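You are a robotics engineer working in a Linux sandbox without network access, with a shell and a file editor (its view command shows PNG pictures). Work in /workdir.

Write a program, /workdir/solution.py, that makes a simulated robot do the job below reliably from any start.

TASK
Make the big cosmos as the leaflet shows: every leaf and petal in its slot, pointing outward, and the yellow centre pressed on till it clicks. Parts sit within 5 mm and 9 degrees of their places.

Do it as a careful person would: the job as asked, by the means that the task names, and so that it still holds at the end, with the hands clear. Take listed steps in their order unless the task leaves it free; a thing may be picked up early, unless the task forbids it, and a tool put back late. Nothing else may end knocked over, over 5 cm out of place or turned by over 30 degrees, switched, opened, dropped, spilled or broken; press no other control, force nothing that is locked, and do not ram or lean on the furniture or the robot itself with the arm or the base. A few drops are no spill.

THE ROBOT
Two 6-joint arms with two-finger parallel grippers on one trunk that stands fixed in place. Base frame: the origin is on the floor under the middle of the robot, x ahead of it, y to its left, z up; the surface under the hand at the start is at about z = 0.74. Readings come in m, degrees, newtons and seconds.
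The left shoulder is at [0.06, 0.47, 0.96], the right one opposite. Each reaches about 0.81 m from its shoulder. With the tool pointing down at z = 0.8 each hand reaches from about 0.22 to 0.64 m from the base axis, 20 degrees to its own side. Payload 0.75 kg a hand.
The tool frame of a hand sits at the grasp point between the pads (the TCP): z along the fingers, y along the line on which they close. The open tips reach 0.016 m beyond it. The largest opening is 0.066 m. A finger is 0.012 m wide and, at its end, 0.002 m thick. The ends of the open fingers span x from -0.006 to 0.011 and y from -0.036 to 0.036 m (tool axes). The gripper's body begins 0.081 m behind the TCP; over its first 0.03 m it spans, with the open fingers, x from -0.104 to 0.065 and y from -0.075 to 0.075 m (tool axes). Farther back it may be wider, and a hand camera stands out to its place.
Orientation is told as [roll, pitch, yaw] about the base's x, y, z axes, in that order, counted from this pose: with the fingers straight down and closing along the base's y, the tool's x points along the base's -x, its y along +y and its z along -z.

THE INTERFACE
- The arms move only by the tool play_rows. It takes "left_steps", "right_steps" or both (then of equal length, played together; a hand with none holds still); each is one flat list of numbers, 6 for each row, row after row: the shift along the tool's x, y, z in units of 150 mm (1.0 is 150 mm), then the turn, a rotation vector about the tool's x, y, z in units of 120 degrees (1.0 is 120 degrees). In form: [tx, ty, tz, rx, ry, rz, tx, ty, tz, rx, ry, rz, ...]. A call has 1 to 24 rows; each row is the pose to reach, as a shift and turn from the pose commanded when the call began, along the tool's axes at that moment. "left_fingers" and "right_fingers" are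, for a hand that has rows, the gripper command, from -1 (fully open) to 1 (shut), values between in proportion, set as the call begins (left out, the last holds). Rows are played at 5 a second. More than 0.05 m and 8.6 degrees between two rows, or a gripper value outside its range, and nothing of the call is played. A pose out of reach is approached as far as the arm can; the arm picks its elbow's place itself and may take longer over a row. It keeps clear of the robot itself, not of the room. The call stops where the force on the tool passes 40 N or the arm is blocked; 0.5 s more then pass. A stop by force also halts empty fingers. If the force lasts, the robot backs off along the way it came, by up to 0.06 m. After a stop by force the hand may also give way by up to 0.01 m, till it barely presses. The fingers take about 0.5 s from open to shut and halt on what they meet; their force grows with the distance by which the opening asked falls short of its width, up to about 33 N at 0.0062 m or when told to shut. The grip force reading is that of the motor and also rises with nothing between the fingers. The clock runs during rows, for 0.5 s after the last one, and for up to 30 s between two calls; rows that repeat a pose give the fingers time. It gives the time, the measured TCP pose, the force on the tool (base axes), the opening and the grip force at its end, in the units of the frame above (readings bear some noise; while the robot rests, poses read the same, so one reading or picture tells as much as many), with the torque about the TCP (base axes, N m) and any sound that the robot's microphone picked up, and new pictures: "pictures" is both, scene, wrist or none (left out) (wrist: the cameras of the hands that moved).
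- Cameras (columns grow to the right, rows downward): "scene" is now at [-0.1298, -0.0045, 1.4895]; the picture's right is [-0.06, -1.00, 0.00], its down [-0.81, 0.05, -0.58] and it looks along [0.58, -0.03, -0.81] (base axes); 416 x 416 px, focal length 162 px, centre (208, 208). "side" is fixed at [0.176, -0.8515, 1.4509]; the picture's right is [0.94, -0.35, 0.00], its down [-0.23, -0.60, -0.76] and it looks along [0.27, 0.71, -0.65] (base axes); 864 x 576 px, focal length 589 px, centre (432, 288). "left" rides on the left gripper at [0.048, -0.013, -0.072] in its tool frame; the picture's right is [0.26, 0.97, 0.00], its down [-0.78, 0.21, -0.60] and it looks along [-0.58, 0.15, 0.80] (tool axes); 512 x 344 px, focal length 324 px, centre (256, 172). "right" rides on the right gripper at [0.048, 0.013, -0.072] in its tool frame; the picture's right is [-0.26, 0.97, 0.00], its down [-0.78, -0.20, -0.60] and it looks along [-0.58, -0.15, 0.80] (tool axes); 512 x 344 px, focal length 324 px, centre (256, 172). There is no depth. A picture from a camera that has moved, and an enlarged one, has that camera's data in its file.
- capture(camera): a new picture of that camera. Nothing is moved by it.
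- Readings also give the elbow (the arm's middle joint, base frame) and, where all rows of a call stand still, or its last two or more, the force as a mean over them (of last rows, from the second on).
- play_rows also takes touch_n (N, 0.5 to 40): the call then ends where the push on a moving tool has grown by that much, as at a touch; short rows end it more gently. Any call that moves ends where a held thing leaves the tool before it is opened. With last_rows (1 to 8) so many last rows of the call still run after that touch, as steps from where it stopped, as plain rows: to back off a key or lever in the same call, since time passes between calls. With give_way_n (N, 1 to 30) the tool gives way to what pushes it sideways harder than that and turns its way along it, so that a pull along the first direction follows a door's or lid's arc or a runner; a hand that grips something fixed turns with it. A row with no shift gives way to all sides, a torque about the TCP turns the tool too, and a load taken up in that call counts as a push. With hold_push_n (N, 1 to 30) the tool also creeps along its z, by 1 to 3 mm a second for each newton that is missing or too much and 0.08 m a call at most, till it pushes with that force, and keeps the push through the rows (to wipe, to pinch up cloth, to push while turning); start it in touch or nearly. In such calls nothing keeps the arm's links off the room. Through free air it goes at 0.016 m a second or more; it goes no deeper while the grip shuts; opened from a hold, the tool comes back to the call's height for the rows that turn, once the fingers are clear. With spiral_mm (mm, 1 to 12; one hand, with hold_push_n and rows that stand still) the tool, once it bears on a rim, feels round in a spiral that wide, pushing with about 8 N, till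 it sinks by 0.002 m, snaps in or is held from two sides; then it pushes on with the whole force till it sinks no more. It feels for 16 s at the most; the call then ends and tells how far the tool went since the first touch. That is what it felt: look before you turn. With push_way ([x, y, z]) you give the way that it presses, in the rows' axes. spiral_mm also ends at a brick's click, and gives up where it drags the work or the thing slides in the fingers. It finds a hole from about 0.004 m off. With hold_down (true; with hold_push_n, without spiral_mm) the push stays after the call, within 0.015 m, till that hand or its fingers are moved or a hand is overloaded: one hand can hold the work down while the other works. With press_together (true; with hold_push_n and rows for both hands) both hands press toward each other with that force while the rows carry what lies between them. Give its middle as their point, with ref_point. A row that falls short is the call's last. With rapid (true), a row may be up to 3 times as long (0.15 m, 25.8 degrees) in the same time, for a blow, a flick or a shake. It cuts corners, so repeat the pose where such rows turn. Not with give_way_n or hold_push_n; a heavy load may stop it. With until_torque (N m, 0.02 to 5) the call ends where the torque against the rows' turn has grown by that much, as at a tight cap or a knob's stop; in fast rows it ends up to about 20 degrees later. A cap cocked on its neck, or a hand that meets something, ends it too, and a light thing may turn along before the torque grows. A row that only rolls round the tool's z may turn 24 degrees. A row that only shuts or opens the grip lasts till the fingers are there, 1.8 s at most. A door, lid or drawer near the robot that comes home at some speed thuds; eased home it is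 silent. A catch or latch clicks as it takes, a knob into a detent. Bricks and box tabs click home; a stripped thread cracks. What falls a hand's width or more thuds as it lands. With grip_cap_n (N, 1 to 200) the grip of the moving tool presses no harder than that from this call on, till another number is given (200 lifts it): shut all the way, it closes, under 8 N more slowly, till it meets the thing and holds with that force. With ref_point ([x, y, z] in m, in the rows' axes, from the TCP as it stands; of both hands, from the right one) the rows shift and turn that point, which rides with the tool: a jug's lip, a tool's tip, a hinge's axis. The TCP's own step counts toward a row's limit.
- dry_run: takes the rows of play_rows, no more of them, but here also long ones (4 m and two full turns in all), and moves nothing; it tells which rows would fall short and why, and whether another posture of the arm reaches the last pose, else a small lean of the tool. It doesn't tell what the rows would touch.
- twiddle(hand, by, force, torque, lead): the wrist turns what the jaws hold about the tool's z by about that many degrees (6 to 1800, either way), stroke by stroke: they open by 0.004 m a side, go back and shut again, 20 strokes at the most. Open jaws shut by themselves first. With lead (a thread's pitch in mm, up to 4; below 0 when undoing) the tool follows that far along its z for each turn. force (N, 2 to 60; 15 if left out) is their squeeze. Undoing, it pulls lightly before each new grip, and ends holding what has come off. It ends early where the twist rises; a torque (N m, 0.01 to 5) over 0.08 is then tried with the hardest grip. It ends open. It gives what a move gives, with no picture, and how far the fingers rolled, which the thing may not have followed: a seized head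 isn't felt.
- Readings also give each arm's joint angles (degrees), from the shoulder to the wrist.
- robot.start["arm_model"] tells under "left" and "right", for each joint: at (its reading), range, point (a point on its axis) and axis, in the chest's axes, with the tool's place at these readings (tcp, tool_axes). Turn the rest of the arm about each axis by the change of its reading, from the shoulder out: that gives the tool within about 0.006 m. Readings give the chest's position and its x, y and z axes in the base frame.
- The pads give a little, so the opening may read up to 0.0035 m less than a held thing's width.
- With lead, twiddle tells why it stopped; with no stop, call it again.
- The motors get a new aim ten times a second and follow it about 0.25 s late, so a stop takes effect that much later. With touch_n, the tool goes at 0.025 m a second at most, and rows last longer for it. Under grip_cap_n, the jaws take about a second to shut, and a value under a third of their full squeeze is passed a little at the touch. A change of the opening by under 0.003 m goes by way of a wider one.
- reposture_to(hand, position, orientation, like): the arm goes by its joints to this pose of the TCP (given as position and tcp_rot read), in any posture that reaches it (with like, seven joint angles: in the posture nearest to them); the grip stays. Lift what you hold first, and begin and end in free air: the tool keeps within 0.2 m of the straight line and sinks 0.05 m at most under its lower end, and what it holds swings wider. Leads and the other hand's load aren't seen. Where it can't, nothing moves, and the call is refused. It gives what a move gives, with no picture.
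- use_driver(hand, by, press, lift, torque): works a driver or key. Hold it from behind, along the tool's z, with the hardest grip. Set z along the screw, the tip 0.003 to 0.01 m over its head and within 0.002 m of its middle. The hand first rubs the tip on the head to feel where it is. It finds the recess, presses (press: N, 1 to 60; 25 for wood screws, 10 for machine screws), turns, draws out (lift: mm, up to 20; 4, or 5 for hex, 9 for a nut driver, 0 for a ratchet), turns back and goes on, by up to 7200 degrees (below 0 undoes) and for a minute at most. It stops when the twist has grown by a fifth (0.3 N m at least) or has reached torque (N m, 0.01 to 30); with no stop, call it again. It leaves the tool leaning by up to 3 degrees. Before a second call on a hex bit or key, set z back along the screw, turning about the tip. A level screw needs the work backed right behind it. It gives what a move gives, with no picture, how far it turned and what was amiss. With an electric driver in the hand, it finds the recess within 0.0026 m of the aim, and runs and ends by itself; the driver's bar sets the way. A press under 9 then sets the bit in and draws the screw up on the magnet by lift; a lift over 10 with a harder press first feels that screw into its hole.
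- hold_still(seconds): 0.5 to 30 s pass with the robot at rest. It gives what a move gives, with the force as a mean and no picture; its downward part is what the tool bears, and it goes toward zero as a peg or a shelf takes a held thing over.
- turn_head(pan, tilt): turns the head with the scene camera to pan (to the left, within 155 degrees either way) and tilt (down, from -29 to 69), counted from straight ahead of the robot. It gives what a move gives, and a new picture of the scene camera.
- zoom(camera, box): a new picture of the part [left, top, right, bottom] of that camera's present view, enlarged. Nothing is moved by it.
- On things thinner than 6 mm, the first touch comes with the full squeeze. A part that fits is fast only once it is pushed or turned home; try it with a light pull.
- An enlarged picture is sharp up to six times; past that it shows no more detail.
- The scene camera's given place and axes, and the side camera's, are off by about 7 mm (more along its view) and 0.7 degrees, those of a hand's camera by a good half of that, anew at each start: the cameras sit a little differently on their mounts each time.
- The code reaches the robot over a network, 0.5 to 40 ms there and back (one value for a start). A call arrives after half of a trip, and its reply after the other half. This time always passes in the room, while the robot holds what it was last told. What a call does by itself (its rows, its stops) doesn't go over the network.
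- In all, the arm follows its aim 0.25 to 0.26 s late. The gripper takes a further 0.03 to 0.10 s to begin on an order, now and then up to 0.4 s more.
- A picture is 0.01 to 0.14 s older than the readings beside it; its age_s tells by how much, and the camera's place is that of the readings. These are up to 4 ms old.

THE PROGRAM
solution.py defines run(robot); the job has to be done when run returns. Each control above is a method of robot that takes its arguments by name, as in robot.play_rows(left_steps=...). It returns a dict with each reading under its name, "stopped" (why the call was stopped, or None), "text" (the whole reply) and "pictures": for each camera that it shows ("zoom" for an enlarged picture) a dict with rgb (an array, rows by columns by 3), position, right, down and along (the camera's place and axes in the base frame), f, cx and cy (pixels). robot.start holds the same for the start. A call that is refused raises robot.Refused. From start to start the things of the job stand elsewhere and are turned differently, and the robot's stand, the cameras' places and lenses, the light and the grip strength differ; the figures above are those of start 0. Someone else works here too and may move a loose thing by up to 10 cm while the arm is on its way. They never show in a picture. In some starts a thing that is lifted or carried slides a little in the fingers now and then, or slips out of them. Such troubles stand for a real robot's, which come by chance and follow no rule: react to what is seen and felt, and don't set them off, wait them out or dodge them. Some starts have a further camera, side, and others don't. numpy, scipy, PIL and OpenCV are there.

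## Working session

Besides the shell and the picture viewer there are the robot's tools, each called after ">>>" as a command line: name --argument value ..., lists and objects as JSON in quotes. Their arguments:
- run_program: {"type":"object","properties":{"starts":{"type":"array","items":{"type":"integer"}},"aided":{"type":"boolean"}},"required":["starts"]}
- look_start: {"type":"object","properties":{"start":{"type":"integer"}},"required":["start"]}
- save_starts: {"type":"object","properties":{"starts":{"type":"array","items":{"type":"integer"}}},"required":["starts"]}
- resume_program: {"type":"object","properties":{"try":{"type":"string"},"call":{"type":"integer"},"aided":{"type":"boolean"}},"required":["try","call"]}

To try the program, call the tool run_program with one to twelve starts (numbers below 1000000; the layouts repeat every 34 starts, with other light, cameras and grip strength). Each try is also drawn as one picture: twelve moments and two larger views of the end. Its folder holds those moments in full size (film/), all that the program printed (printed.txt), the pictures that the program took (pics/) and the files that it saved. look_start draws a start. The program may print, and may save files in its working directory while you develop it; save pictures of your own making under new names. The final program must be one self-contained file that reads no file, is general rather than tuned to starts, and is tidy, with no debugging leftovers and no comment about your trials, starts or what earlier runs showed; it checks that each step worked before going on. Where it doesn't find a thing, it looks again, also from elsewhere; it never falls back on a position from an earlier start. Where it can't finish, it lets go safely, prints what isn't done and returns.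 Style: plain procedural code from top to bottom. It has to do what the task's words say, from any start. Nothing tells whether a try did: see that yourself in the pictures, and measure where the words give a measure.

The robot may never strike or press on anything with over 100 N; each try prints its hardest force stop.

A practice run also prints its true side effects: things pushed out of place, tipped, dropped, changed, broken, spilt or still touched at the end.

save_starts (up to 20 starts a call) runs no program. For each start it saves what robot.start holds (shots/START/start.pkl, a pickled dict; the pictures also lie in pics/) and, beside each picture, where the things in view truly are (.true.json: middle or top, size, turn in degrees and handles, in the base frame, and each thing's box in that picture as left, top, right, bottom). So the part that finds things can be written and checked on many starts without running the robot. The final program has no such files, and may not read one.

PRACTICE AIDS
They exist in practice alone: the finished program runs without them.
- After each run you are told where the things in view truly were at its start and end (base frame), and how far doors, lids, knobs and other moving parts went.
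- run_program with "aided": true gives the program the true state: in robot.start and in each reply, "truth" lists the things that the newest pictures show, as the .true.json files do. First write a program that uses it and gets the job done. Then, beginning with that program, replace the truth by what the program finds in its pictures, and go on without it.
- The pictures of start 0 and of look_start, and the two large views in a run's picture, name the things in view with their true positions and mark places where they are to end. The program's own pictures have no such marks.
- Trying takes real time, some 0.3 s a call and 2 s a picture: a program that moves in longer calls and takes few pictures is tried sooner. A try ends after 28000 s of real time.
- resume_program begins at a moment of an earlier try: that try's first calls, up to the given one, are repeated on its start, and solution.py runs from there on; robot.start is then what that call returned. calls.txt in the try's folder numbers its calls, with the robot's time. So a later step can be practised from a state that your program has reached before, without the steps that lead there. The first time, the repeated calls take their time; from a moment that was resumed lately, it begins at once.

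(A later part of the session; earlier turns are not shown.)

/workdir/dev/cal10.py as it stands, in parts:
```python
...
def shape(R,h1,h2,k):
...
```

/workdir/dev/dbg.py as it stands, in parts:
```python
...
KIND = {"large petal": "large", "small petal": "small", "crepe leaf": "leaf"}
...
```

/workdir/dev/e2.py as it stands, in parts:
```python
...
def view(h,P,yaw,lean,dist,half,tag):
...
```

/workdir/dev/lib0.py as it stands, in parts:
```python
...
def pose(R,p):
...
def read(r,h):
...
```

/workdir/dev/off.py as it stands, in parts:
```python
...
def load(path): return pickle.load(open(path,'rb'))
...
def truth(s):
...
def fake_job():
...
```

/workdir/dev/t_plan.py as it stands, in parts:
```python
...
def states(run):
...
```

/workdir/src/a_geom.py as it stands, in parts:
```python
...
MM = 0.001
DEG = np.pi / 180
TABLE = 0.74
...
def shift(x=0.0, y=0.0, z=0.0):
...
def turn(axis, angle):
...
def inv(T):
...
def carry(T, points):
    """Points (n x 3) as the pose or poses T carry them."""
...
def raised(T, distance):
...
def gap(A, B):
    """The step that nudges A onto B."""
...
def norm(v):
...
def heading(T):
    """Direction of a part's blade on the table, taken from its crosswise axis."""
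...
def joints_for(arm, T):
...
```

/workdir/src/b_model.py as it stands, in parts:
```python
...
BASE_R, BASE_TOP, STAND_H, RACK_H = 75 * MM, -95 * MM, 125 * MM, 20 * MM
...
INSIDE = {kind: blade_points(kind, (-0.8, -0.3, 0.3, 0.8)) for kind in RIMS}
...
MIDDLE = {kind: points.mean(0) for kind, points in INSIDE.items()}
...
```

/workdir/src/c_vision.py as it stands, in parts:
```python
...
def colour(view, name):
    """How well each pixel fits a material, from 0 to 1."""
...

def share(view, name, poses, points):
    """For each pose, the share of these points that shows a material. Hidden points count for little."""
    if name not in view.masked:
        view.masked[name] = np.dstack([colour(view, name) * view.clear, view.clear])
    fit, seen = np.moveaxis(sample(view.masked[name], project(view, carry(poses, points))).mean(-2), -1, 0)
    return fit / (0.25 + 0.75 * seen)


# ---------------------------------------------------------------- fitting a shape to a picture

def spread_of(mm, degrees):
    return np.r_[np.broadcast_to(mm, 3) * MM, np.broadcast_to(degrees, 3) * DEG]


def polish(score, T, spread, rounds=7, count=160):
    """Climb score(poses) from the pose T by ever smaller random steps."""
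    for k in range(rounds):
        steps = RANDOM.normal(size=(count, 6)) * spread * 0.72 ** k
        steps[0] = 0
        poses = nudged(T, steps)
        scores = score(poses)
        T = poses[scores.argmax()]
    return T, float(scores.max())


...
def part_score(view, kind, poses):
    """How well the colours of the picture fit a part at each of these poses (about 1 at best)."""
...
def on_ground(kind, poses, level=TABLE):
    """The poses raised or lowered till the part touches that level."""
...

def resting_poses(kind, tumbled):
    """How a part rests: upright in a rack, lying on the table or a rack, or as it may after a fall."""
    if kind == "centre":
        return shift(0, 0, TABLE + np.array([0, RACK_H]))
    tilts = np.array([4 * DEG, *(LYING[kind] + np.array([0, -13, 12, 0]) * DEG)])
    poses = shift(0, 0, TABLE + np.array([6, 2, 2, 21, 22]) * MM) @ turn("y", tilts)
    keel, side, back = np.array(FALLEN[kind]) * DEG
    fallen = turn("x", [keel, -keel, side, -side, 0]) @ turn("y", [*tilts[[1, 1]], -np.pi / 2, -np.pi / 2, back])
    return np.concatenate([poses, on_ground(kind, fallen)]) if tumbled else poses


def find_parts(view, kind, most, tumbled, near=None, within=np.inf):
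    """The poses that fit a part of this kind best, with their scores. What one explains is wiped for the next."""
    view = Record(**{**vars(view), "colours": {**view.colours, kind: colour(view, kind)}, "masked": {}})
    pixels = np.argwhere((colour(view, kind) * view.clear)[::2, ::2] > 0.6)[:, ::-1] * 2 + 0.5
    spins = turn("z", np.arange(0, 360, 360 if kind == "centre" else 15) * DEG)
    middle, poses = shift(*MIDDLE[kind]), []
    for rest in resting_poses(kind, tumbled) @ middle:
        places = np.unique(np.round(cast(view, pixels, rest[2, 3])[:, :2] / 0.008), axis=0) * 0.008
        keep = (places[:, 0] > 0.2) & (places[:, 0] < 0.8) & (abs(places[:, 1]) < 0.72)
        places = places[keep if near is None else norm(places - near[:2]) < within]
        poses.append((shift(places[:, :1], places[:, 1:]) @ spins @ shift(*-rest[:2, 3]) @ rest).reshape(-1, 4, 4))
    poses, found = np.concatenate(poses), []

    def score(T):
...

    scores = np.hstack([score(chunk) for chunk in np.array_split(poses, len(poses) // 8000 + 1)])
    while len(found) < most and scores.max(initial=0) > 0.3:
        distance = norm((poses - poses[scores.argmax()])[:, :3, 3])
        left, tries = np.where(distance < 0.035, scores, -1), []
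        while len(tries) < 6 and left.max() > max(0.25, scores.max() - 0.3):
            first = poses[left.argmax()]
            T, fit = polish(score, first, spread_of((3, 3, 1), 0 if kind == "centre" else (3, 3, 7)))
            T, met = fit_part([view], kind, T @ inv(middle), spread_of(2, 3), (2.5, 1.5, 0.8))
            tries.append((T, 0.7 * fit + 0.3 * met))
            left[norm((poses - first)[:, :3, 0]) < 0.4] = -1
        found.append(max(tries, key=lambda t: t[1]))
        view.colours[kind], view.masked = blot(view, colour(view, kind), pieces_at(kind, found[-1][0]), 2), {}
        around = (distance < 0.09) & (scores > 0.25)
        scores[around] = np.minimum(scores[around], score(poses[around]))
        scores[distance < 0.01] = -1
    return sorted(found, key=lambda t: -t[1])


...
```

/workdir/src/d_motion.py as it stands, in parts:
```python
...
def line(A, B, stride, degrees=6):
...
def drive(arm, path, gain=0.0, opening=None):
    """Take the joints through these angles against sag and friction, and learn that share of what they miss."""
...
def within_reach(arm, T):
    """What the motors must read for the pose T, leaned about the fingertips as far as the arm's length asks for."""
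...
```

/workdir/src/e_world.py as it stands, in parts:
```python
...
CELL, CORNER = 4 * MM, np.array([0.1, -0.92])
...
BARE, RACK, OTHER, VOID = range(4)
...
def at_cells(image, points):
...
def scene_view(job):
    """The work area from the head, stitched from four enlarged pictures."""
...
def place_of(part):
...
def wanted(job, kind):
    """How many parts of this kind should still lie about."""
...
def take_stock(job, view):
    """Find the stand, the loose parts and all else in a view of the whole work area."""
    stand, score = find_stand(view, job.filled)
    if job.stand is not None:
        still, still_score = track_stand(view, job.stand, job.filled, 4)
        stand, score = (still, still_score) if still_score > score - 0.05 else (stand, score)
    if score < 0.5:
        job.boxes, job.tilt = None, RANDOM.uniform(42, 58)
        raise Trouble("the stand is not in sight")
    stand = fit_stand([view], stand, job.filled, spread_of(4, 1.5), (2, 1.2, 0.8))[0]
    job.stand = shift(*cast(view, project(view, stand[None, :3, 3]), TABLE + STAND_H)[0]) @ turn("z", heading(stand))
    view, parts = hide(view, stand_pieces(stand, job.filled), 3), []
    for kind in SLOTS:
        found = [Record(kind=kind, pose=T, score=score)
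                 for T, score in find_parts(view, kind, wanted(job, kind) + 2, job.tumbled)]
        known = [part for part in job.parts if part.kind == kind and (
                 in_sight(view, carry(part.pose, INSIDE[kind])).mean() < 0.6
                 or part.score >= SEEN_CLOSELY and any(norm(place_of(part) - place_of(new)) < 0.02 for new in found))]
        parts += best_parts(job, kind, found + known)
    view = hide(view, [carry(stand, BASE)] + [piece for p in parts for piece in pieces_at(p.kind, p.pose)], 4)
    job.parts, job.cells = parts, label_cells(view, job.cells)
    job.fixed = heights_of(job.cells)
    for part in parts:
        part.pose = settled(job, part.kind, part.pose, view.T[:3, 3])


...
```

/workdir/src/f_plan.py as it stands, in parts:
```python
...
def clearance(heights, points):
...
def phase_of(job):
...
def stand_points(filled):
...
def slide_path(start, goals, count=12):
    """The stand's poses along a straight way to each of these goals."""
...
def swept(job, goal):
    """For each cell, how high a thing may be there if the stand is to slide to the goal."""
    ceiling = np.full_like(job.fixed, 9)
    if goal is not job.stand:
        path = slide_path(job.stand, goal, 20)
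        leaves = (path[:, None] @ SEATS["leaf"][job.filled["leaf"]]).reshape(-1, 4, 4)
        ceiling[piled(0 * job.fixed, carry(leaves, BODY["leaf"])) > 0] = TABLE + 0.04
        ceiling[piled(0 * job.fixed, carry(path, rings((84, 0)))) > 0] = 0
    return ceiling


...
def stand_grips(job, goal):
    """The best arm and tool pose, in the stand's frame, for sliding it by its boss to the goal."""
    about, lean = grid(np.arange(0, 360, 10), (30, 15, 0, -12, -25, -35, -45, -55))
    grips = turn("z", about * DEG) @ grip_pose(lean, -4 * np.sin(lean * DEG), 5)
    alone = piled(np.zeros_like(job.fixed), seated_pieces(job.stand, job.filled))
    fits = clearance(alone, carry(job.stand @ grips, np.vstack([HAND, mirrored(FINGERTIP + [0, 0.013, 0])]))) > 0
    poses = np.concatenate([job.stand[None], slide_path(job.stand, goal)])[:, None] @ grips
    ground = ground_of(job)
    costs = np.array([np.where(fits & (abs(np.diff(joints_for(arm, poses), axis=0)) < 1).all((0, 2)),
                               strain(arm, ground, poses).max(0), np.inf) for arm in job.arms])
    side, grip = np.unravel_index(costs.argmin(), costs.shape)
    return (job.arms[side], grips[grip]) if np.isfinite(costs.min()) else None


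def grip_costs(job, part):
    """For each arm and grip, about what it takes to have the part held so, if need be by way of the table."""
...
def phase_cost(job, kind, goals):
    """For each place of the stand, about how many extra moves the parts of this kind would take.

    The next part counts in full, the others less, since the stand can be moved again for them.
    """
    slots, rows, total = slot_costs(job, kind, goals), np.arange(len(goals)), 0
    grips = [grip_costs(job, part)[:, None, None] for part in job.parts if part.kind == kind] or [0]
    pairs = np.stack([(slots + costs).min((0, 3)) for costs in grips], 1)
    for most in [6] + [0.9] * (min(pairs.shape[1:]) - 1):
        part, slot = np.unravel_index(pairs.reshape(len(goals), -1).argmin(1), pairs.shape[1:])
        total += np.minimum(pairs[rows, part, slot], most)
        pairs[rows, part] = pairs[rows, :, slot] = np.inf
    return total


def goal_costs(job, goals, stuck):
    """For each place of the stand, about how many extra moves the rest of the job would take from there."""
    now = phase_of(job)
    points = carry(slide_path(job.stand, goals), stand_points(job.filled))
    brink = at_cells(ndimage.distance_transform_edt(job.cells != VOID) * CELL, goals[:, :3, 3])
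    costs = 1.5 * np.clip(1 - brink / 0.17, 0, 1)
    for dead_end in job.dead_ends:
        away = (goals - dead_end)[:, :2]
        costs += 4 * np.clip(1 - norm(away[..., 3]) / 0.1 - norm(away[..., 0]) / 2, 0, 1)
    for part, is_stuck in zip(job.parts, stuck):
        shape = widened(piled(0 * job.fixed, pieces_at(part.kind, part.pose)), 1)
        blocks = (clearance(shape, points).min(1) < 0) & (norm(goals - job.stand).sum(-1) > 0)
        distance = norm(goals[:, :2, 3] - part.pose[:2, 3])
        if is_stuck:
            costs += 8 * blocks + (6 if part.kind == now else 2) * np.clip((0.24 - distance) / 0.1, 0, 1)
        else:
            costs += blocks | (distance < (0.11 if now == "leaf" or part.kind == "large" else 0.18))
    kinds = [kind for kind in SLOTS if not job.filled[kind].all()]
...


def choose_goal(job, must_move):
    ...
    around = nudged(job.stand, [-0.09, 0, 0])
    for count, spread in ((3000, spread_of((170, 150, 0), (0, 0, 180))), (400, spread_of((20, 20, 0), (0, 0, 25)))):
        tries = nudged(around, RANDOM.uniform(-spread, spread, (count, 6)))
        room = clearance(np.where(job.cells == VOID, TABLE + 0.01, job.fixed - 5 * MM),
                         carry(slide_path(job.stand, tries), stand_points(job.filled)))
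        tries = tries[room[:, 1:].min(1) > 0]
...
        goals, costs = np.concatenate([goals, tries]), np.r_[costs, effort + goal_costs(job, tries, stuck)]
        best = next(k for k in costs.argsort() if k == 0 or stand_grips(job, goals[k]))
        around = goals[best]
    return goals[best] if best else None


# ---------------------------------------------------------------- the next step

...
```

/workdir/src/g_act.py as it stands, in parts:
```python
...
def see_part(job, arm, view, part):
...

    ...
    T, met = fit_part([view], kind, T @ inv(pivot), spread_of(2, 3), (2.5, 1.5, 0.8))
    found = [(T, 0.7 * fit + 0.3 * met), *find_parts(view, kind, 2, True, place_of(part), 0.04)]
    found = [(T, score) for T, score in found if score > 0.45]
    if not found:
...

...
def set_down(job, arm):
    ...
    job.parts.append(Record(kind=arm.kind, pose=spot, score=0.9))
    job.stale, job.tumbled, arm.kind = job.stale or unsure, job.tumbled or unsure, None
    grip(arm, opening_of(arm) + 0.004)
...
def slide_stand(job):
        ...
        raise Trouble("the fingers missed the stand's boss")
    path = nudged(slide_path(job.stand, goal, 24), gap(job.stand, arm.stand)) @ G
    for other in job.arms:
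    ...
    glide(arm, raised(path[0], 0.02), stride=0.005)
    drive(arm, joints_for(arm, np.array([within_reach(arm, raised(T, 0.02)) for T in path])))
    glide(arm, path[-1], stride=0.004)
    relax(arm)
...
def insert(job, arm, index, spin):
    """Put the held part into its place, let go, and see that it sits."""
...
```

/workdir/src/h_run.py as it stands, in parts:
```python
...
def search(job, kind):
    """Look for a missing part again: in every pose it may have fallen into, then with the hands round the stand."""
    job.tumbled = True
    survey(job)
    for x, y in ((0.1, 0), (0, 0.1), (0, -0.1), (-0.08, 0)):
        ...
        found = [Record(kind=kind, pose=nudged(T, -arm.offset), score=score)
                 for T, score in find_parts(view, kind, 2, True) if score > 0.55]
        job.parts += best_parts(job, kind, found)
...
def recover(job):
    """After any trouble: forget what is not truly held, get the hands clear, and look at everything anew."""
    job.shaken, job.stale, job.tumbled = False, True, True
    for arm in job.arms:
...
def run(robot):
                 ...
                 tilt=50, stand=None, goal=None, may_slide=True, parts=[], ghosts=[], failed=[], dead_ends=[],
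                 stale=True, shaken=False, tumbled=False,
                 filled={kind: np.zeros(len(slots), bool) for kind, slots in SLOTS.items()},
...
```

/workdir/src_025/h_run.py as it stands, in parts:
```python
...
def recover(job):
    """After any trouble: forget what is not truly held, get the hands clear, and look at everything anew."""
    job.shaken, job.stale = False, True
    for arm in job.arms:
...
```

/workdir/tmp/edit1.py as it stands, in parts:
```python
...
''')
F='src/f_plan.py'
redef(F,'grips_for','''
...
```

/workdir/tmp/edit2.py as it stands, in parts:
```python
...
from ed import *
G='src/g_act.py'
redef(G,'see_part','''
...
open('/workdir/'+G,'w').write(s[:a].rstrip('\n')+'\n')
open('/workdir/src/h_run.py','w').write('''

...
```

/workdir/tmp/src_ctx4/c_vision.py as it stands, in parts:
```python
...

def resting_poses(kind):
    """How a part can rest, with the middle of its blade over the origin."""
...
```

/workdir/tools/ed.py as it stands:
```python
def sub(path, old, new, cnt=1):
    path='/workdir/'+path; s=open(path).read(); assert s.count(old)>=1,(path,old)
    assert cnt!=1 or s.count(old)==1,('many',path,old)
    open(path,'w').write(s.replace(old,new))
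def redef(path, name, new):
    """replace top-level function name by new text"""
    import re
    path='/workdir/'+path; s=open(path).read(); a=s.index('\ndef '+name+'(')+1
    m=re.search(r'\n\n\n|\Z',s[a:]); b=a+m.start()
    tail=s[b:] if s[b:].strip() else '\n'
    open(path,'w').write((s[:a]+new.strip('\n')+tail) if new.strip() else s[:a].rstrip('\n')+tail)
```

View /workdir/tmp/a.png

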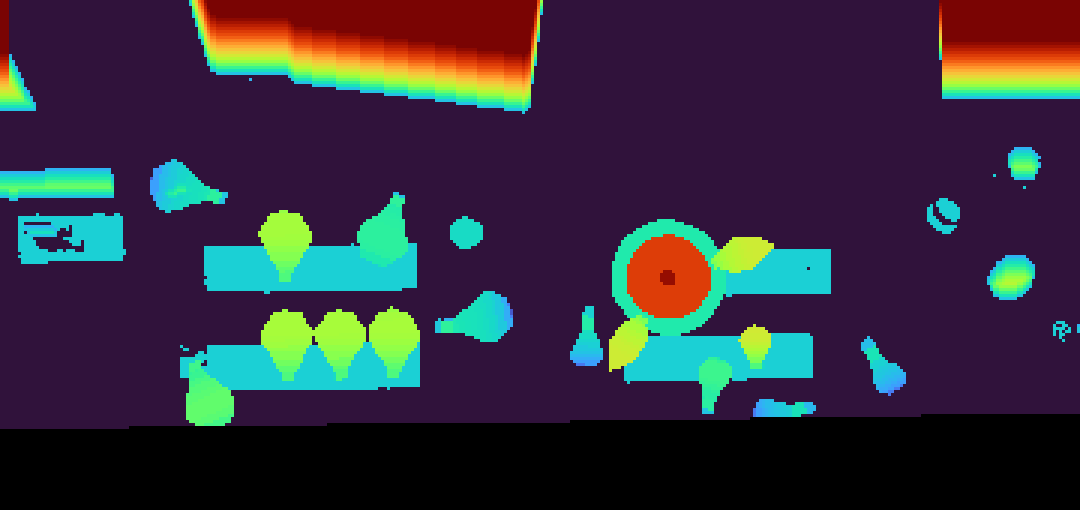

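View /workdir/tmp/b.png

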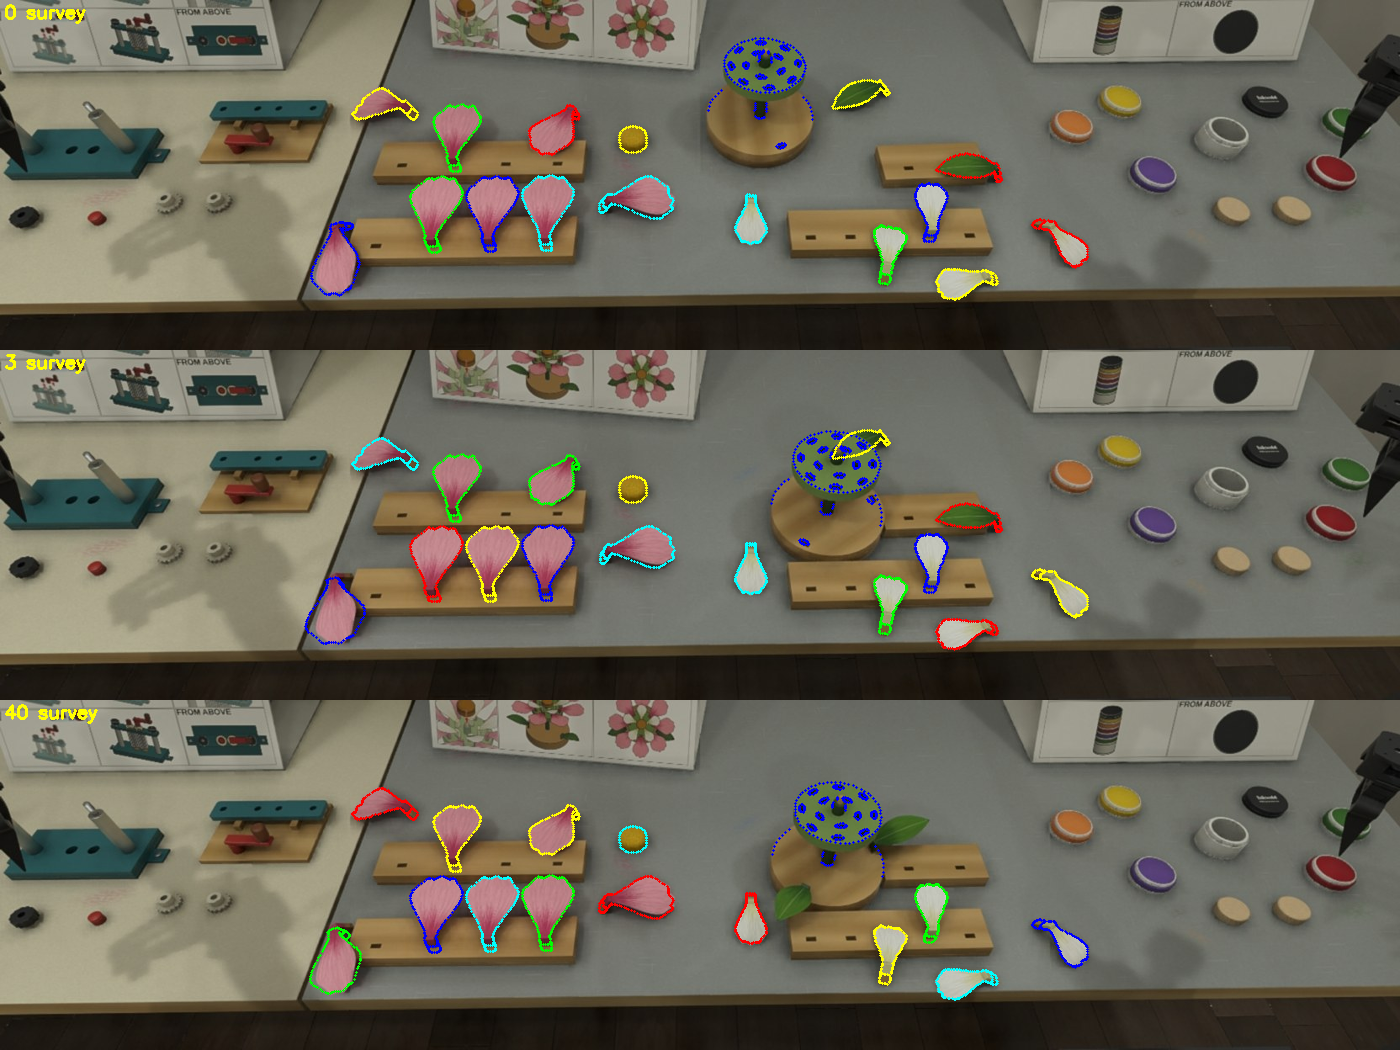

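```bash
cd /workdir; python - <<'E'
import sys; sys.path.insert(0,'tools')
from ed import *
F='src/f_plan.py'
sub(F,'''        best = next(k for k in costs.argsort() if k == 0 or stand_grips(job, goals[k]))
        around = goals[best]
    return goals[best] if best else None
''','''        best = next(k for k in costs.argsort() if k == 0 or stand_grips(job, goals[k]))
        if best == 0:
            return None
        around = goals[best]
    return around
''')
sub(F,'pairs.reshape(len(goals), -1).argmin(1)','pairs.reshape(-1, len(grips) * pairs.shape[2]).argmin(1)')
sub(F,'''    costs = 1.5 * np.clip(1 - brink / 0.17, 0, 1)
''','''    room = at_cells(ndimage.distance_transform_edt(job.cells == BARE) * CELL, goals[:, :3, 3]) - BASE_R
    costs = 1.5 * np.clip(1 - brink / 0.17, 0, 1) + 0.6 * np.clip(1 - room / 0.025, 0, 1)
''')
E
cat > tmp/t.py <<'E'
exec(open('/workdir/dev/t_plan.py').read().split("if __name__")[0])
for k,j in states('025_start7'):
    if phase_of(j)=='large': break
stuck=[False]*len(j.parts)
print('stay',goal_costs(j,j.stand[None],stuck),phase_cost(j,'large',j.stand[None]))
for p in j.parts:
    if p.kind=='large': print((p.pose[:2,3]/MM).round(),round(heading(p.pose)/DEG),grip_costs(j,p)[:,[2,4,6,8]].round(1).tolist())
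for x,y in ((.5,0),(.55,0),(.5,.03),(.45,0),(.58,0.05),(.42,.03)):
    G=shift(x,y,TABLE+STAND_H)@turn('z',np.arange(0,360,45)*DEG+heading(j.stand))
    room = clearance(np.where(j.cells == VOID, TABLE + 0.01, j.fixed - 5 * MM), carry(slide_path(j.stand, G), stand_points(j.filled)))
    print(x,y,goal_costs(j,G,stuck).round(1),phase_cost(j,'large',G).round(1)[0],(room[:,1:].min(1)>0)*1,[bool(stand_grips(j,g))*1 for g in G])
E
python tmp/t.py
```

```text
stay [10.] [7.4]
[508. 338.] 1 [[0.20000000298023224, 0.0, 0.0, 0.30000001192092896], [1.7999999523162842, 1.7999999523162842, 1.7999999523162842, 1.7999999523162842]]
[615. 422.] 77 [[0.30000001192092896, 0.0, 0.0, 0.0], [1.7999999523162842, 1.7999999523162842, 1.7999999523162842, 1.7999999523162842]]
[377. 194.] 1 [[0.20000000298023224, 0.0, 0.0, 0.10000000149011612], [1.7999999523162842, 1.7999999523162842, 1.7999999523162842, 1.7999999523162842]]
[377. 264.] 1 [[0.20000000298023224, 0.0, 0.0, 0.10000000149011612], [1.7999999523162842, 1.7999999523162842, 1.7999999523162842, 1.7999999523162842]]
[375. 335.] 1 [[0.20000000298023224, 0.0, 0.20000000298023224, 0.10000000149011612], [1.7999999523162842, 1.7999999523162842, 1.7999999523162842, 1.7999999523162842]]
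[616. 186.] 159 [[0.699999988079071, 1.899999976158142, 1.899999976158142, 1.899999976158142], [2.5, 2.5, 2.5, 2.5]]
[444. 133.] -79 [[0.20000000298023224, 0.0, 0.0, 0.0], [1.100000023841858, 1.600000023841858, 1.7999999523162842, 1.7999999523162842]]
[398. 456.] -158 [[0.6000000238418579, 0.5, 0.6000000238418579, 0.800000011920929], [2.0999999046325684, 2.0999999046325684, 2.0999999046325684, 2.0999999046325684]]
0.5 0 [10.   9.9 10.  10.  10.  10.  10.  10. ] 6.5 [0 0 0 0 0 0 0 0] [1, 1, 1, 1, 0, 1, 1, 1]
0.55 0 [16.7 16.7 16.7 16.7 16.7 16.7 16.7 16.7] 12.3 [1 1 1 1 1 1 1 1] [1, 1, 1, 1, 0, 1, 1, 1]
0.5 0.03 [9.4 9.5 9.4 9.4 9.5 9.4 9.5 9.4] 5.6 [0 0 0 0 0 0 0 0] [1, 1, 1, 1, 0, 1, 1, 1]
0.45 0 [8.5 8.5 8.6 8.5 8.5 8.6 8.5 8.5] 4.9 [0 0 0 0 0 0 0 0] [1, 1, 1, 1, 1, 1, 1, 1]
0.58 0.05 [15.  15.7 15.7 15.  15.7 15.  15.  15.7] 12.3 [1 1 1 1 1 1 1 1] [1, 1, 1, 0, 0, 0, 1, 1]
0.42 0.03 [6.8 6.8 7.  6.8 6.8 6.9 6.8 6.9] 2.5 [0 0 0 0 0 0 0 0] [1, 1, 1, 1, 0, 1, 1, 1]
```

```bash
cd /workdir; python - <<'E'
import sys; sys.path.insert(0,'tools')
from ed import *
F='src/f_plan.py'
redef(F,'slide_path','''
def crowding(job, places):
    """How far the stand's base at these places comes too near to a rack, the table's edge or anything fixed."""
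    return np.maximum(BASE_R + 0.025 - CELL * at_cells(ndimage.distance_transform_edt(job.cells == BARE), places), 0)


def slide_path(job, goals):
    """The stand's poses along a way to each of these goals, which bends where it has to."""
    along, bends = np.linspace(0, 1, 17)[1:, None], np.array([0, 0.4, -0.4, 0.9, -0.9, 1.5, -1.5])
    way = (goals - job.stand)[..., None, None, :2, 3]
    ways = way * along + way[..., ::-1] * [1, -1] * bends[:, None, None] * along * (1 - along)
    best = ((crowding(job, job.stand[:2, 3] + ways) ** 2).sum(-1) + 2e-4 * abs(bends)).argmin(-1)
    way = np.take_along_axis(ways, best[..., None, None, None], -3)[..., 0, :, :]
    yaw = (heading(goals) - heading(job.stand) + np.pi) % (2 * np.pi) - np.pi
    return shift(way[..., 0], way[..., 1]) @ job.stand @ turn("z", yaw[..., None] * along[:, 0])
''')
sub(F,'slide_path(job.stand, goal, 20)','slide_path(job, goal)')
sub(F,'slide_path(job.stand, goal)','slide_path(job, goal)')
sub(F,'slide_path(job.stand, goals)','slide_path(job, goals)')
sub(F,'slide_path(job.stand, tries)','slide_path(job, tries)')
sub('src/g_act.py','slide_path(job.stand, goal, 24)','slide_path(job, goal)')
sub(F,'''    room = at_cells(ndimage.distance_transform_edt(job.cells == BARE) * CELL, goals[:, :3, 3]) - BASE_R
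    costs = 1.5 * np.clip(1 - brink / 0.17, 0, 1) + 0.6 * np.clip(1 - room / 0.025, 0, 1)
''','''    costs = 1.5 * np.clip(1 - brink / 0.17, 0, 1) + 25 * crowding(job, goals[:, :2, 3])
''')
sub(F,'tries[room[:, 1:].min(1) > 0]','tries[room[:, 2:].min(1) > 0]')
sub('src/g_act.py','''    drive(arm, joints_for(arm, np.array([within_reach(arm, raised(T, 0.02)) for T in path])))
''','''    rows = [within_reach(arm, raised(T, 0.02)) for A, B in zip(path, path[1:]) for T in line(A, B, 0.01)]
    drive(arm, joints_for(arm, np.array(rows)))
''')
E
python dev/t_plan.py 025_start7 > tmp/p7.txt 2>&1 & python dev/t_plan.py 025_start10 025_start8 > tmp/p0.txt 2>&1; wait; cat tmp/p7.txt tmp/p0.txt | cut -c5- | head -50
```

```text
start7 7 leaf 2 [597. -86.] 4 -> None right leaf grip 54 5f cost 0.17 2.2s
start7 81 leaf 1 [ 509. -172.] -53 -> None right leaf grip 54 5f cost 0.37 0.6s
start7 147 large 8 [ 508. -173.] -52 -> (array([417., -10.]), -29) left large grip 4 -14 cost 0.93 3.5s
start7 203 large 8 [ 508. -173.] -52 -> (array([ 528., -145.]), -47) slide 3.4s
start7 299 large 6 [ 508. -173.] -52 -> (array([411.,  -6.]), 15) left large grip 6 -24 cost 1.20 4.9s
start7 386 large 5 [ 508. -173.] -52 -> None right large grip 8 -34 cost 0.13 0.9s
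start7 480 large 3 [ 508. -173.] -52 -> (array([ 528., -145.]), -45) slide 3.8s
start7 558 large 2 [ 508. -173.] -52 -> (array([ 526., -147.]), -48) slide 3.7s
start7 644 large 1 [ 508. -173.] -52 -> (array([ 523., -141.]), -138) slide 4.0s
start7 691 large 1 [ 530. -148.] 87 -> None right large grip 6 -24 cost 0.36 1.0s
start7 798 small 4 [ 530. -148.] 87 -> None right small grip 8 -34 cost 0.09 1.4s
start7 931 small 2 [ 530. -148.] 87 -> None right small grip 8 -34 cost 1.63 3.8s
start7 1001 small 1 [ 534. -153.] 93 -> (array([ 533., -137.]), -22) right small grip 51 17 cost 6.25 5.2s
start7 1028 small 1 [544. -83.] -38 -> None right small grip 43 -119 cost 4.32 3.9s
start7 1050 small 1 [544. -83.] -38 -> (array([ 590., -159.]), -52) slide 4.8s
start7 1076 small 1 [544. -83.] -38 -> (array([ 587., -143.]), -70) slide 4.8s
start10 7 leaf 2 [ 471. -118.] -88 -> None right leaf grip 54 5f cost 0.46 2.6s
start10 48 leaf 2 [ 444. -136.] -70 -> None right leaf grip 8 -34 cost 0.94 2.3s
start10 128 leaf 1 [ 444. -136.] -70 -> None right leaf grip 54 5f cost 0.13 1.2s
start10 151 leaf 1 [ 444. -136.] -70 -> None right leaf grip 54 5f cost -0.01 1.3s
start10 190 leaf 1 [ 444. -136.] -70 -> None right leaf grip 54 5f cost 0.13 1.4s
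start10 262 large 8 [ 444. -136.] -70 -> (array([437., -48.]), -34) left large grip 4 -14 cost 1.31 5.0s
start10 336 large 7 [379. -76.] 80 -> None left large grip 8 -34 cost 0.25 1.1s
start10 476 large 6 [379. -76.] 80 -> None left large grip 8 -34 cost 0.45 1.2s
start10 576 large 4 [376. -76.] 79 -> (array([427., -60.]), 15) left large grip 0 0 cost 1.99 5.2s
start10 641 large 4 [389. -84.] -116 -> None right small grip 14 -78 cost 1.81 2.3s
start10 723 large 3 [387. -82.] -117 -> None right small grip 14 -78 cost 2.81 2.7s
start10 797 large 2 [395. -87.] -108 -> (array([411., -66.]), 13) slide 4.2s
start10 865 large 2 [395. -87.] -108 -> (array([415., -62.]), 13) slide 4.3s
start10 907 large 2 [395. -87.] -108 -> None right large grip 4 -14 cost 0.10 1.3s
start10 1067 large 2 [405. -78.] -109 -> None right large grip 10 -49 cost 2.38 4.6s
start8 7 leaf 2 [544.  -1.] -175 -> (array([498.,   8.]), -145) slide 3.2s
start8 90 leaf 1 [ 497. -148.] -60 -> None right leaf grip 12 -62 cost 1.20 2.8s
start8 125 leaf 1 [ 497. -148.] -60 -> None right leaf grip 54 5f cost 0.19 1.0s
start8 152 leaf 1 [ 497. -148.] -60 -> None right leaf grip 54 5f cost -0.10 1.1s
start8 170 leaf 1 [ 497. -148.] -60 -> None right leaf grip 54 5f cost 0.27 1.0s
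start8 192 leaf 1 [ 497. -148.] -60 -> None right leaf grip 54 5f cost -0.13 1.1s
start8 215 leaf 1 [ 497. -148.] -60 -> None right leaf grip 54 5f cost -0.13 1.2s
start8 239 leaf 1 [ 497. -148.] -60 -> None right leaf grip 54 5f cost 0.09 1.0s
start8 279 leaf 1 [ 497. -148.] -60 -> None right leaf grip 54 5f cost 0.43 1.4s
start8 297 leaf 1 [ 497. -148.] -60 -> None right leaf grip 54 5f cost 0.38 1.1s
start8 321 leaf 1 [ 497. -148.] -60 -> None right leaf grip 54 5f cost 0.42 1.1s
start8 340 leaf 1 [ 497. -148.] -60 -> None right leaf grip 54 2f cost 0.12 1.2s
start8 357 leaf 1 [ 497. -148.] -60 -> None right leaf grip 54 5f cost 0.26 1.1s
start8 381 leaf 1 [ 497. -148.] -60 -> None right leaf grip 54 5f cost -0.08 1.0s
start8 415 leaf 1 [ 497. -148.] -60 -> None right leaf grip 54 5f cost 0.87 1.0s
```

```bash
cd /workdir; python - <<'E'
import sys; sys.path.insert(0,'tools')
from ed import *
F='src/f_plan.py'
sub(F,'''    brink = at_cells(ndimage.distance_transform_edt(job.cells != VOID) * CELL, goals[:, :3, 3])
    costs = 1.5 * np.clip(1 - brink / 0.17, 0, 1) + 25 * crowding(job, goals[:, :2, 3])
''','''    brink = at_cells(ndimage.distance_transform_edt(job.cells != VOID) * CELL, goals[:, :3, 3])
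    costs = 1.5 * np.clip(1 - brink / 0.17, 0, 1)
''')
sub(F,'''        effort = 0.8 + 2 * norm((tries - job.stand)[:, :2, 3]) + 0.1 * norm((tries - job.stand)[:, :2, 0])
''','''        way = (tries - job.stand)[:, :2]
        effort = 0.7 + 2 * norm(way[..., 3]) + 0.1 * norm(way[..., 0]) + 25 * crowding(job, tries[:, :2, 3])
''')
sub(F,'(3000, spread_of((170, 150, 0)','(5000, spread_of((170, 150, 0)')
E
cat > dev/t_surv.py <<'E'
exec(open('/workdir/dev/off.py').read())
import time
def mosaic(s):
    p=load(f'/workdir/runs/013_start{s}/log.pkl')[0]['picture']
    class R:
        k=0
        def zoom(self,**kw): self.k+=1; return {'pictures':{'zoom':{**p,'rgb':p['rgb'][:,416*self.k-416:416*self.k]}}}
    return scene_view(Record(robot=R(),boxes=[0]*4))
for s in map(int,sys.argv[1:]):
    R=[]
    for tb in (False,True):
        j=fake_job(); j.tumbled=tb; t0=time.time(); take_stock(j,mosaic(s)); R.append((j.parts,time.time()-t0))
    out=[]
    for p in R[1][0]:
        q=min((q for q in R[0][0] if q.kind==p.kind),key=lambda q:norm(place_of(q)-place_of(p)))
        a=norm(gap(p.pose,q.pose)[3:])/DEG
        if a>14: out.append(f'{p.kind} {a:.0f}deg up{(p.pose[2,:3]*100).astype(int)} {p.score:.2f} vs up{(q.pose[2,:3]*100).astype(int)} {q.score:.2f}')
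    print(s,len(R[0][0]),len(R[1][0]),f'{R[0][1]:.1f}s {R[1][1]:.1f}s',out,flush=True)
E
python dev/t_surv.py 0 1 2 5 6 7 > tmp/p7.txt 2>&1 & python dev/t_surv.py 9 11 13 15 16 18 > tmp/p0.txt 2>&1; wait; cat tmp/p7.txt tmp/p0.txt
```

```text
0 16 16 15.3s 22.7s ['small 20deg up[-38  -1  92] 0.79 vs up[-5 -6 99] 0.97']
1 16 16 16.2s 22.5s []
2 16 16 15.7s 23.4s ['large 19deg up[-39   7  91] 0.79 vs up[-19   0  97] 0.81']
5 16 16 19.5s 28.7s ['small 15deg up[-56 -57  58] 0.98 vs up[-70 -36  61] 0.78', 'small 14deg up[-72   0  68] 0.80 vs up[-82 -17  54] 0.79']
6 16 16 16.3s 30.2s []
7 16 16 16.2s 24.9s ['large 20deg up[-40  46  78] 0.93 vs up[-52  14  84] 0.66']
9 16 16 15.8s 23.0s ['large 40deg up[-23  62  73] 0.80 vs up[-46   3  88] 0.92']
11 16 16 11.2s 16.7s []
13 16 16 10.7s 22.3s []
15 15 16 13.6s 31.6s ['leaf 126deg up[-61 -64  44] 0.41 vs up[-57   0  81] 0.96', 'large 19deg up[-47  24  84] 0.90 vs up[-30  21  92] 0.79']
16 16 16 14.3s 18.4s []
18 16 16 13.4s 25.2s ['small 24deg up[-34  10  93] 0.76 vs up[ 1 -6 99] 0.82']
```

```bash
cd /workdir; cat > tmp/t.py <<'E'
import sys; sys.argv=sys.argv[:1]
exec(open('/workdir/dev/t_surv.py').read())
import cProfile,pstats
j=fake_job(); j.tumbled=True; v=mosaic(9)
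cProfile.run('take_stock(j,v)','/tmp/prof'); pstats.Stats('/tmp/prof').sort_stats('tottime').print_stats(12); pstats.Stats('/tmp/prof').sort_stats('cumtime').print_stats(14)
E
python tmp/t.py | grep -v "^$" | cut -c1-150 | grep -v "Ordered\|reduced\|ncalls\|/tmp/prof"
```

```text
         1294236 function calls (1294225 primitive calls) in 31.594 seconds
     6853    6.955    0.001    6.955    0.001 /workdir/src/c_vision.py:32(project)
     7263    4.760    0.001    4.832    0.001 /workdir/src/a_geom.py:41(carry)
    25222    4.442    0.000    4.442    0.000 {method 'reduce' of 'numpy.ufunc' objects}
        4    3.456    0.864   30.278    7.570 /workdir/src/c_vision.py:221(find_parts)
     5409    2.175    0.000    2.175    0.000 {remap}
       33    0.818    0.025    0.818    0.025 {method 'sort' of 'numpy.ndarray' objects}
     5409    0.514    0.000    3.405    0.001 /workdir/src/c_vision.py:43(sample)
     4478    0.376    0.000   18.738    0.004 /workdir/src/c_vision.py:109(share)
      618    0.350    0.001    1.143    0.002 /workdir/src/b_model.py:76(segments)
    10177    0.294    0.000    0.294    0.000 {method 'astype' of 'numpy.ndarray' objects}
         1294236 function calls (1294225 primitive calls) in 31.594 seconds
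        1    0.000    0.000   31.594   31.594 {built-in method builtins.exec}
        1    0.000    0.000   31.594   31.594 <string>:1(<module>)
        1    0.009    0.009   31.594   31.594 /workdir/src/e_world.py:98(take_stock)
        4    3.456    0.864   30.278    7.570 /workdir/src/c_vision.py:221(find_parts)
      833    0.174    0.000   18.980    0.023 /workdir/src/c_vision.py:234(score)
     4478    0.376    0.000   18.738    0.004 /workdir/src/c_vision.py:109(share)
      833    0.058    0.000   18.702    0.022 /workdir/src/c_vision.py:195(part_score)
     6853    6.955    0.001    6.955    0.001 /workdir/src/c_vision.py:32(project)
     7263    4.760    0.001    4.832    0.001 /workdir/src/a_geom.py:41(carry)
      108    0.072    0.001    4.807    0.045 /workdir/src/c_vision.py:123(polish)
    25222    4.442    0.000    4.442    0.000 {method 'reduce' of 'numpy.ufunc' objects}
      103    0.250    0.002    3.865    0.038 /workdir/src/c_vision.py:158(fit_edges)
      102    0.004    0.000    3.802    0.037 /workdir/src/c_vision.py:255(fit_part)
     5409    0.514    0.000    3.405    0.001 /workdir/src/c_vision.py:43(sample)
```

```bash
cd /workdir; python - <<'E'
import sys; sys.path.insert(0,'tools')
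from ed import *
redef('src/c_vision.py','share','''
def share(view, name, poses, points):
    """For each pose, the share of these points that shows a material. Hidden points count for little."""
    if name not in view.masked:
        view.masked[name] = np.dstack([colour(view, name) * view.clear, view.clear])
    if len(poses) > 4000 or not len(poses):
        return np.hstack([[]] + [share(view, name, poses[k:k + 4000], points) for k in range(0, len(poses), 4000)])
    lens = np.c_[np.diag([view.f, view.f, 0])[:, :2], np.r_[view.centre - 0.5, 1]] @ inv(view.T)[:3]
    x, y, z = np.moveaxis(lens @ poses, 1, 0).astype("f4") @ np.c_[points, np.ones(len(points))].T.astype("f4")
    z = np.maximum(z, 0.01)
    fit, seen = cv2.reduce(cv2.remap(view.masked[name], x / z, y / z, cv2.INTER_LINEAR), 1, cv2.REDUCE_AVG)[:, 0].T
    return fit / (0.25 + 0.75 * seen)
''')
sub('src/c_vision.py','np.diag([view.f, view.f, 0])[:, :2]','view.f * np.eye(3, 2)')
sub('src/c_vision.py','''    scores = np.hstack([score(chunk) for chunk in np.array_split(poses, len(poses) // 8000 + 1)])
''','''    scores = score(poses)
''')
sub('src/c_vision.py','def resting_poses(kind, tumbled):','def resting_poses(kind):')
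sub('src/c_vision.py','return np.concatenate([poses, on_ground(kind, fallen)]) if tumbled else poses','return np.concatenate([poses, on_ground(kind, fallen)])')
sub('src/c_vision.py','def find_parts(view, kind, most, tumbled, near','def find_parts(view, kind, most, near')
sub('src/c_vision.py','resting_poses(kind, tumbled) @','resting_poses(kind) @')
sub('src/c_vision.py','''        distance = norm((poses - poses[scores.argmax()])[:, :3, 3])
        left, tries = np.where(distance < 0.035, scores, -1), []
        while len(tries) < 6 and left.max() > max(0.25, scores.max() - 0.3):
            first = poses[left.argmax()]
''','''        distance = norm(poses[:, :3, 3] - poses[scores.argmax(), :3, 3])
        starts, left, tries = poses[distance < 0.035], scores[distance < 0.035], []
        while len(tries) < 10 and left.max() > max(0.25, scores.max() - 0.3):
            first = starts[left.argmax()]
''')
sub('src/c_vision.py','left[norm((poses - first)[:, :3, 0]) < 0.4] = -1','left[norm((starts - first)[:, :3, :2].reshape(-1, 6)) < 0.45] = -1')
sub('src/c_vision.py','''    poses, found = np.concatenate(poses), []

    def score(T):
        return part_score(view, kind, T @ inv(middle)) - 0.03 * (T[:, 2, 2] < 0.3) - 0.03 * abs(T[:, 2, 1])

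    scores = score(poses)
''','''    poses, found = np.concatenate(poses), []

    def score(T):
        return part_score(view, kind, T @ inv(middle)) - 0.03 * (T[:, 2, 2] < 0.3) - 0.03 * abs(T[:, 2, 1])

    poses = poses[share(view, kind, poses, INSIDE[kind][::3] - MIDDLE[kind]) > 0.3]
    scores = score(poses)
''')
sub('src/e_world.py',''' for T, score in find_parts(view, kind, wanted(job, kind) + 2, job.tumbled)]''',''' for T, score in find_parts(view, kind, wanted(job, kind) + 2)]''')
sub('src/g_act.py','find_parts(view, kind, 2, True, place_of','find_parts(view, kind, 2, place_of')
sub('src/g_act.py','job.stale, job.tumbled, arm.kind = job.stale or unsure, job.tumbled or unsure, None','job.stale, arm.kind = job.stale or unsure, None')
sub('src/h_run.py','''    """Look for a missing part again: in every pose it may have fallen into, then with the hands round the stand."""
    job.tumbled = True
''','''    """Look for a missing part again: from the head, then with the hands round the stand."""
''')
sub('src/h_run.py','find_parts(view, kind, 2, True)','find_parts(view, kind, 2)')
sub('src/h_run.py','job.shaken, job.stale, job.tumbled = False, True, True','job.shaken, job.stale = False, True')
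sub('src/h_run.py','stale=True, shaken=False, tumbled=False,','stale=True, shaken=False,')
E
grep -n tumbled src/*; cat > dev/t_surv.py <<'E'
exec(open('/workdir/dev/off.py').read())
import time
for s in map(int,sys.argv[1:]):
    j=fake_job(); t0=time.time(); take_stock(j,mosaic(s)); out=[]
    for t in truth(s):
        k=KIND.get(t['name'])
        if not k: continue
        c=np.array(t['centre']); p=min((p for p in j.parts if p.kind==k),key=lambda p:norm(place_of(p)-c))
        tilt=np.degrees(np.arccos(p.pose[2,2])); yaw=(np.degrees(np.arctan2(p.pose[1,0],p.pose[0,0]))-t['yaw']+180)%360-180
        if abs(tilt-t['tilt'])>10 or abs(yaw)>12 or norm(place_of(p)-c)>.035: out.append(f"{k} tilt {tilt:.0f}/{t['tilt']:.0f} yaw {yaw:.0f} d{norm(place_of(p)-c)/MM:.0f} up{(p.pose[2,:3]*100).astype(int)} {p.score:.2f}")
    print(s,len(j.parts),f'{time.time()-t0:.1f}s',out,flush=True)
E
python dev/t_surv.py 0 1 2 5 6 7 > tmp/p7.txt 2>&1 & python dev/t_surv.py 9 11 13 15 16 18 > tmp/p0.txt 2>&1; wait; cat tmp/p7.txt tmp/p0.txt
```

```text
0 16 19.6s ['small tilt 28/4 yaw -8 d19 up[-46   0  88] 0.78']
1 16 19.3s []
2 16 17.7s ['large tilt 25/27 yaw 2 d40 up[-42   1  90] 0.88', 'small tilt 58/47 yaw 7 d20 up[-84   9  52] 0.79', 'small tilt 30/32 yaw -2 d37 up[-48  -8  87] 0.87', 'leaf tilt 21/22 yaw 0 d36 up[-36   0  93] 0.89']
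5 16 17.2s ['small tilt 47/47 yaw 0 d36 up[-72   1  68] 1.01', 'small tilt 61/47 yaw -18 d22 up[-85 -17  48] 0.78', 'leaf tilt 32/34 yaw -1 d35 up[-53   0  84] 0.91']
6 16 17.4s []
7 16 14.6s ['large tilt 27/27 yaw -0 d42 up[-44  -1  89] 0.92', 'large tilt 2/4 yaw 1 d37 up[-3  2 99] 0.96', 'small tilt 47/47 yaw -0 d35 up[-72  -2  68] 1.00', 'small tilt 27/32 yaw 1 d40 up[-45  -1  88] 0.97', 'small tilt 3/4 yaw -1 d39 up[ 0 -5 99] 0.96', 'leaf tilt 36/34 yaw -3 d38 up[-58  -6  80] 0.94', 'leaf tilt 25/22 yaw -5 d38 up[-42  -6  90] 0.88']
9 16 19.5s []
11 16 17.5s ['leaf tilt 35/34 yaw -0 d36 up[-56  -1  82] 0.95']
13 16 17.0s ['large tilt 5/15 yaw 11 d39 up[-7 -5 99] 0.80', 'small tilt 45/47 yaw -3 d35 up[-71  -4  70] 0.97', 'leaf tilt 31/34 yaw 3 d43 up[-52   3  85] 0.93']
15 16 16.5s ['small tilt 57/52 yaw -6 d38 up[-76  35  54] 0.84', 'small tilt 47/47 yaw -1 d36 up[-72  -3  68] 0.98', 'leaf tilt 56/54 yaw -172 d49 up[-50 -65  56] 0.40']
16 16 13.6s []
18 16 14.6s ['large tilt 39/27 yaw -11 d22 up[-48 -41  77] 0.82', 'small tilt 29/4 yaw 1 d24 up[-47   6  87] 0.73', 'small tilt 46/47 yaw 0 d41 up[-72   2  68] 0.98', 'small tilt 45/47 yaw -0 d42 up[-70   3  70] 0.87']
```

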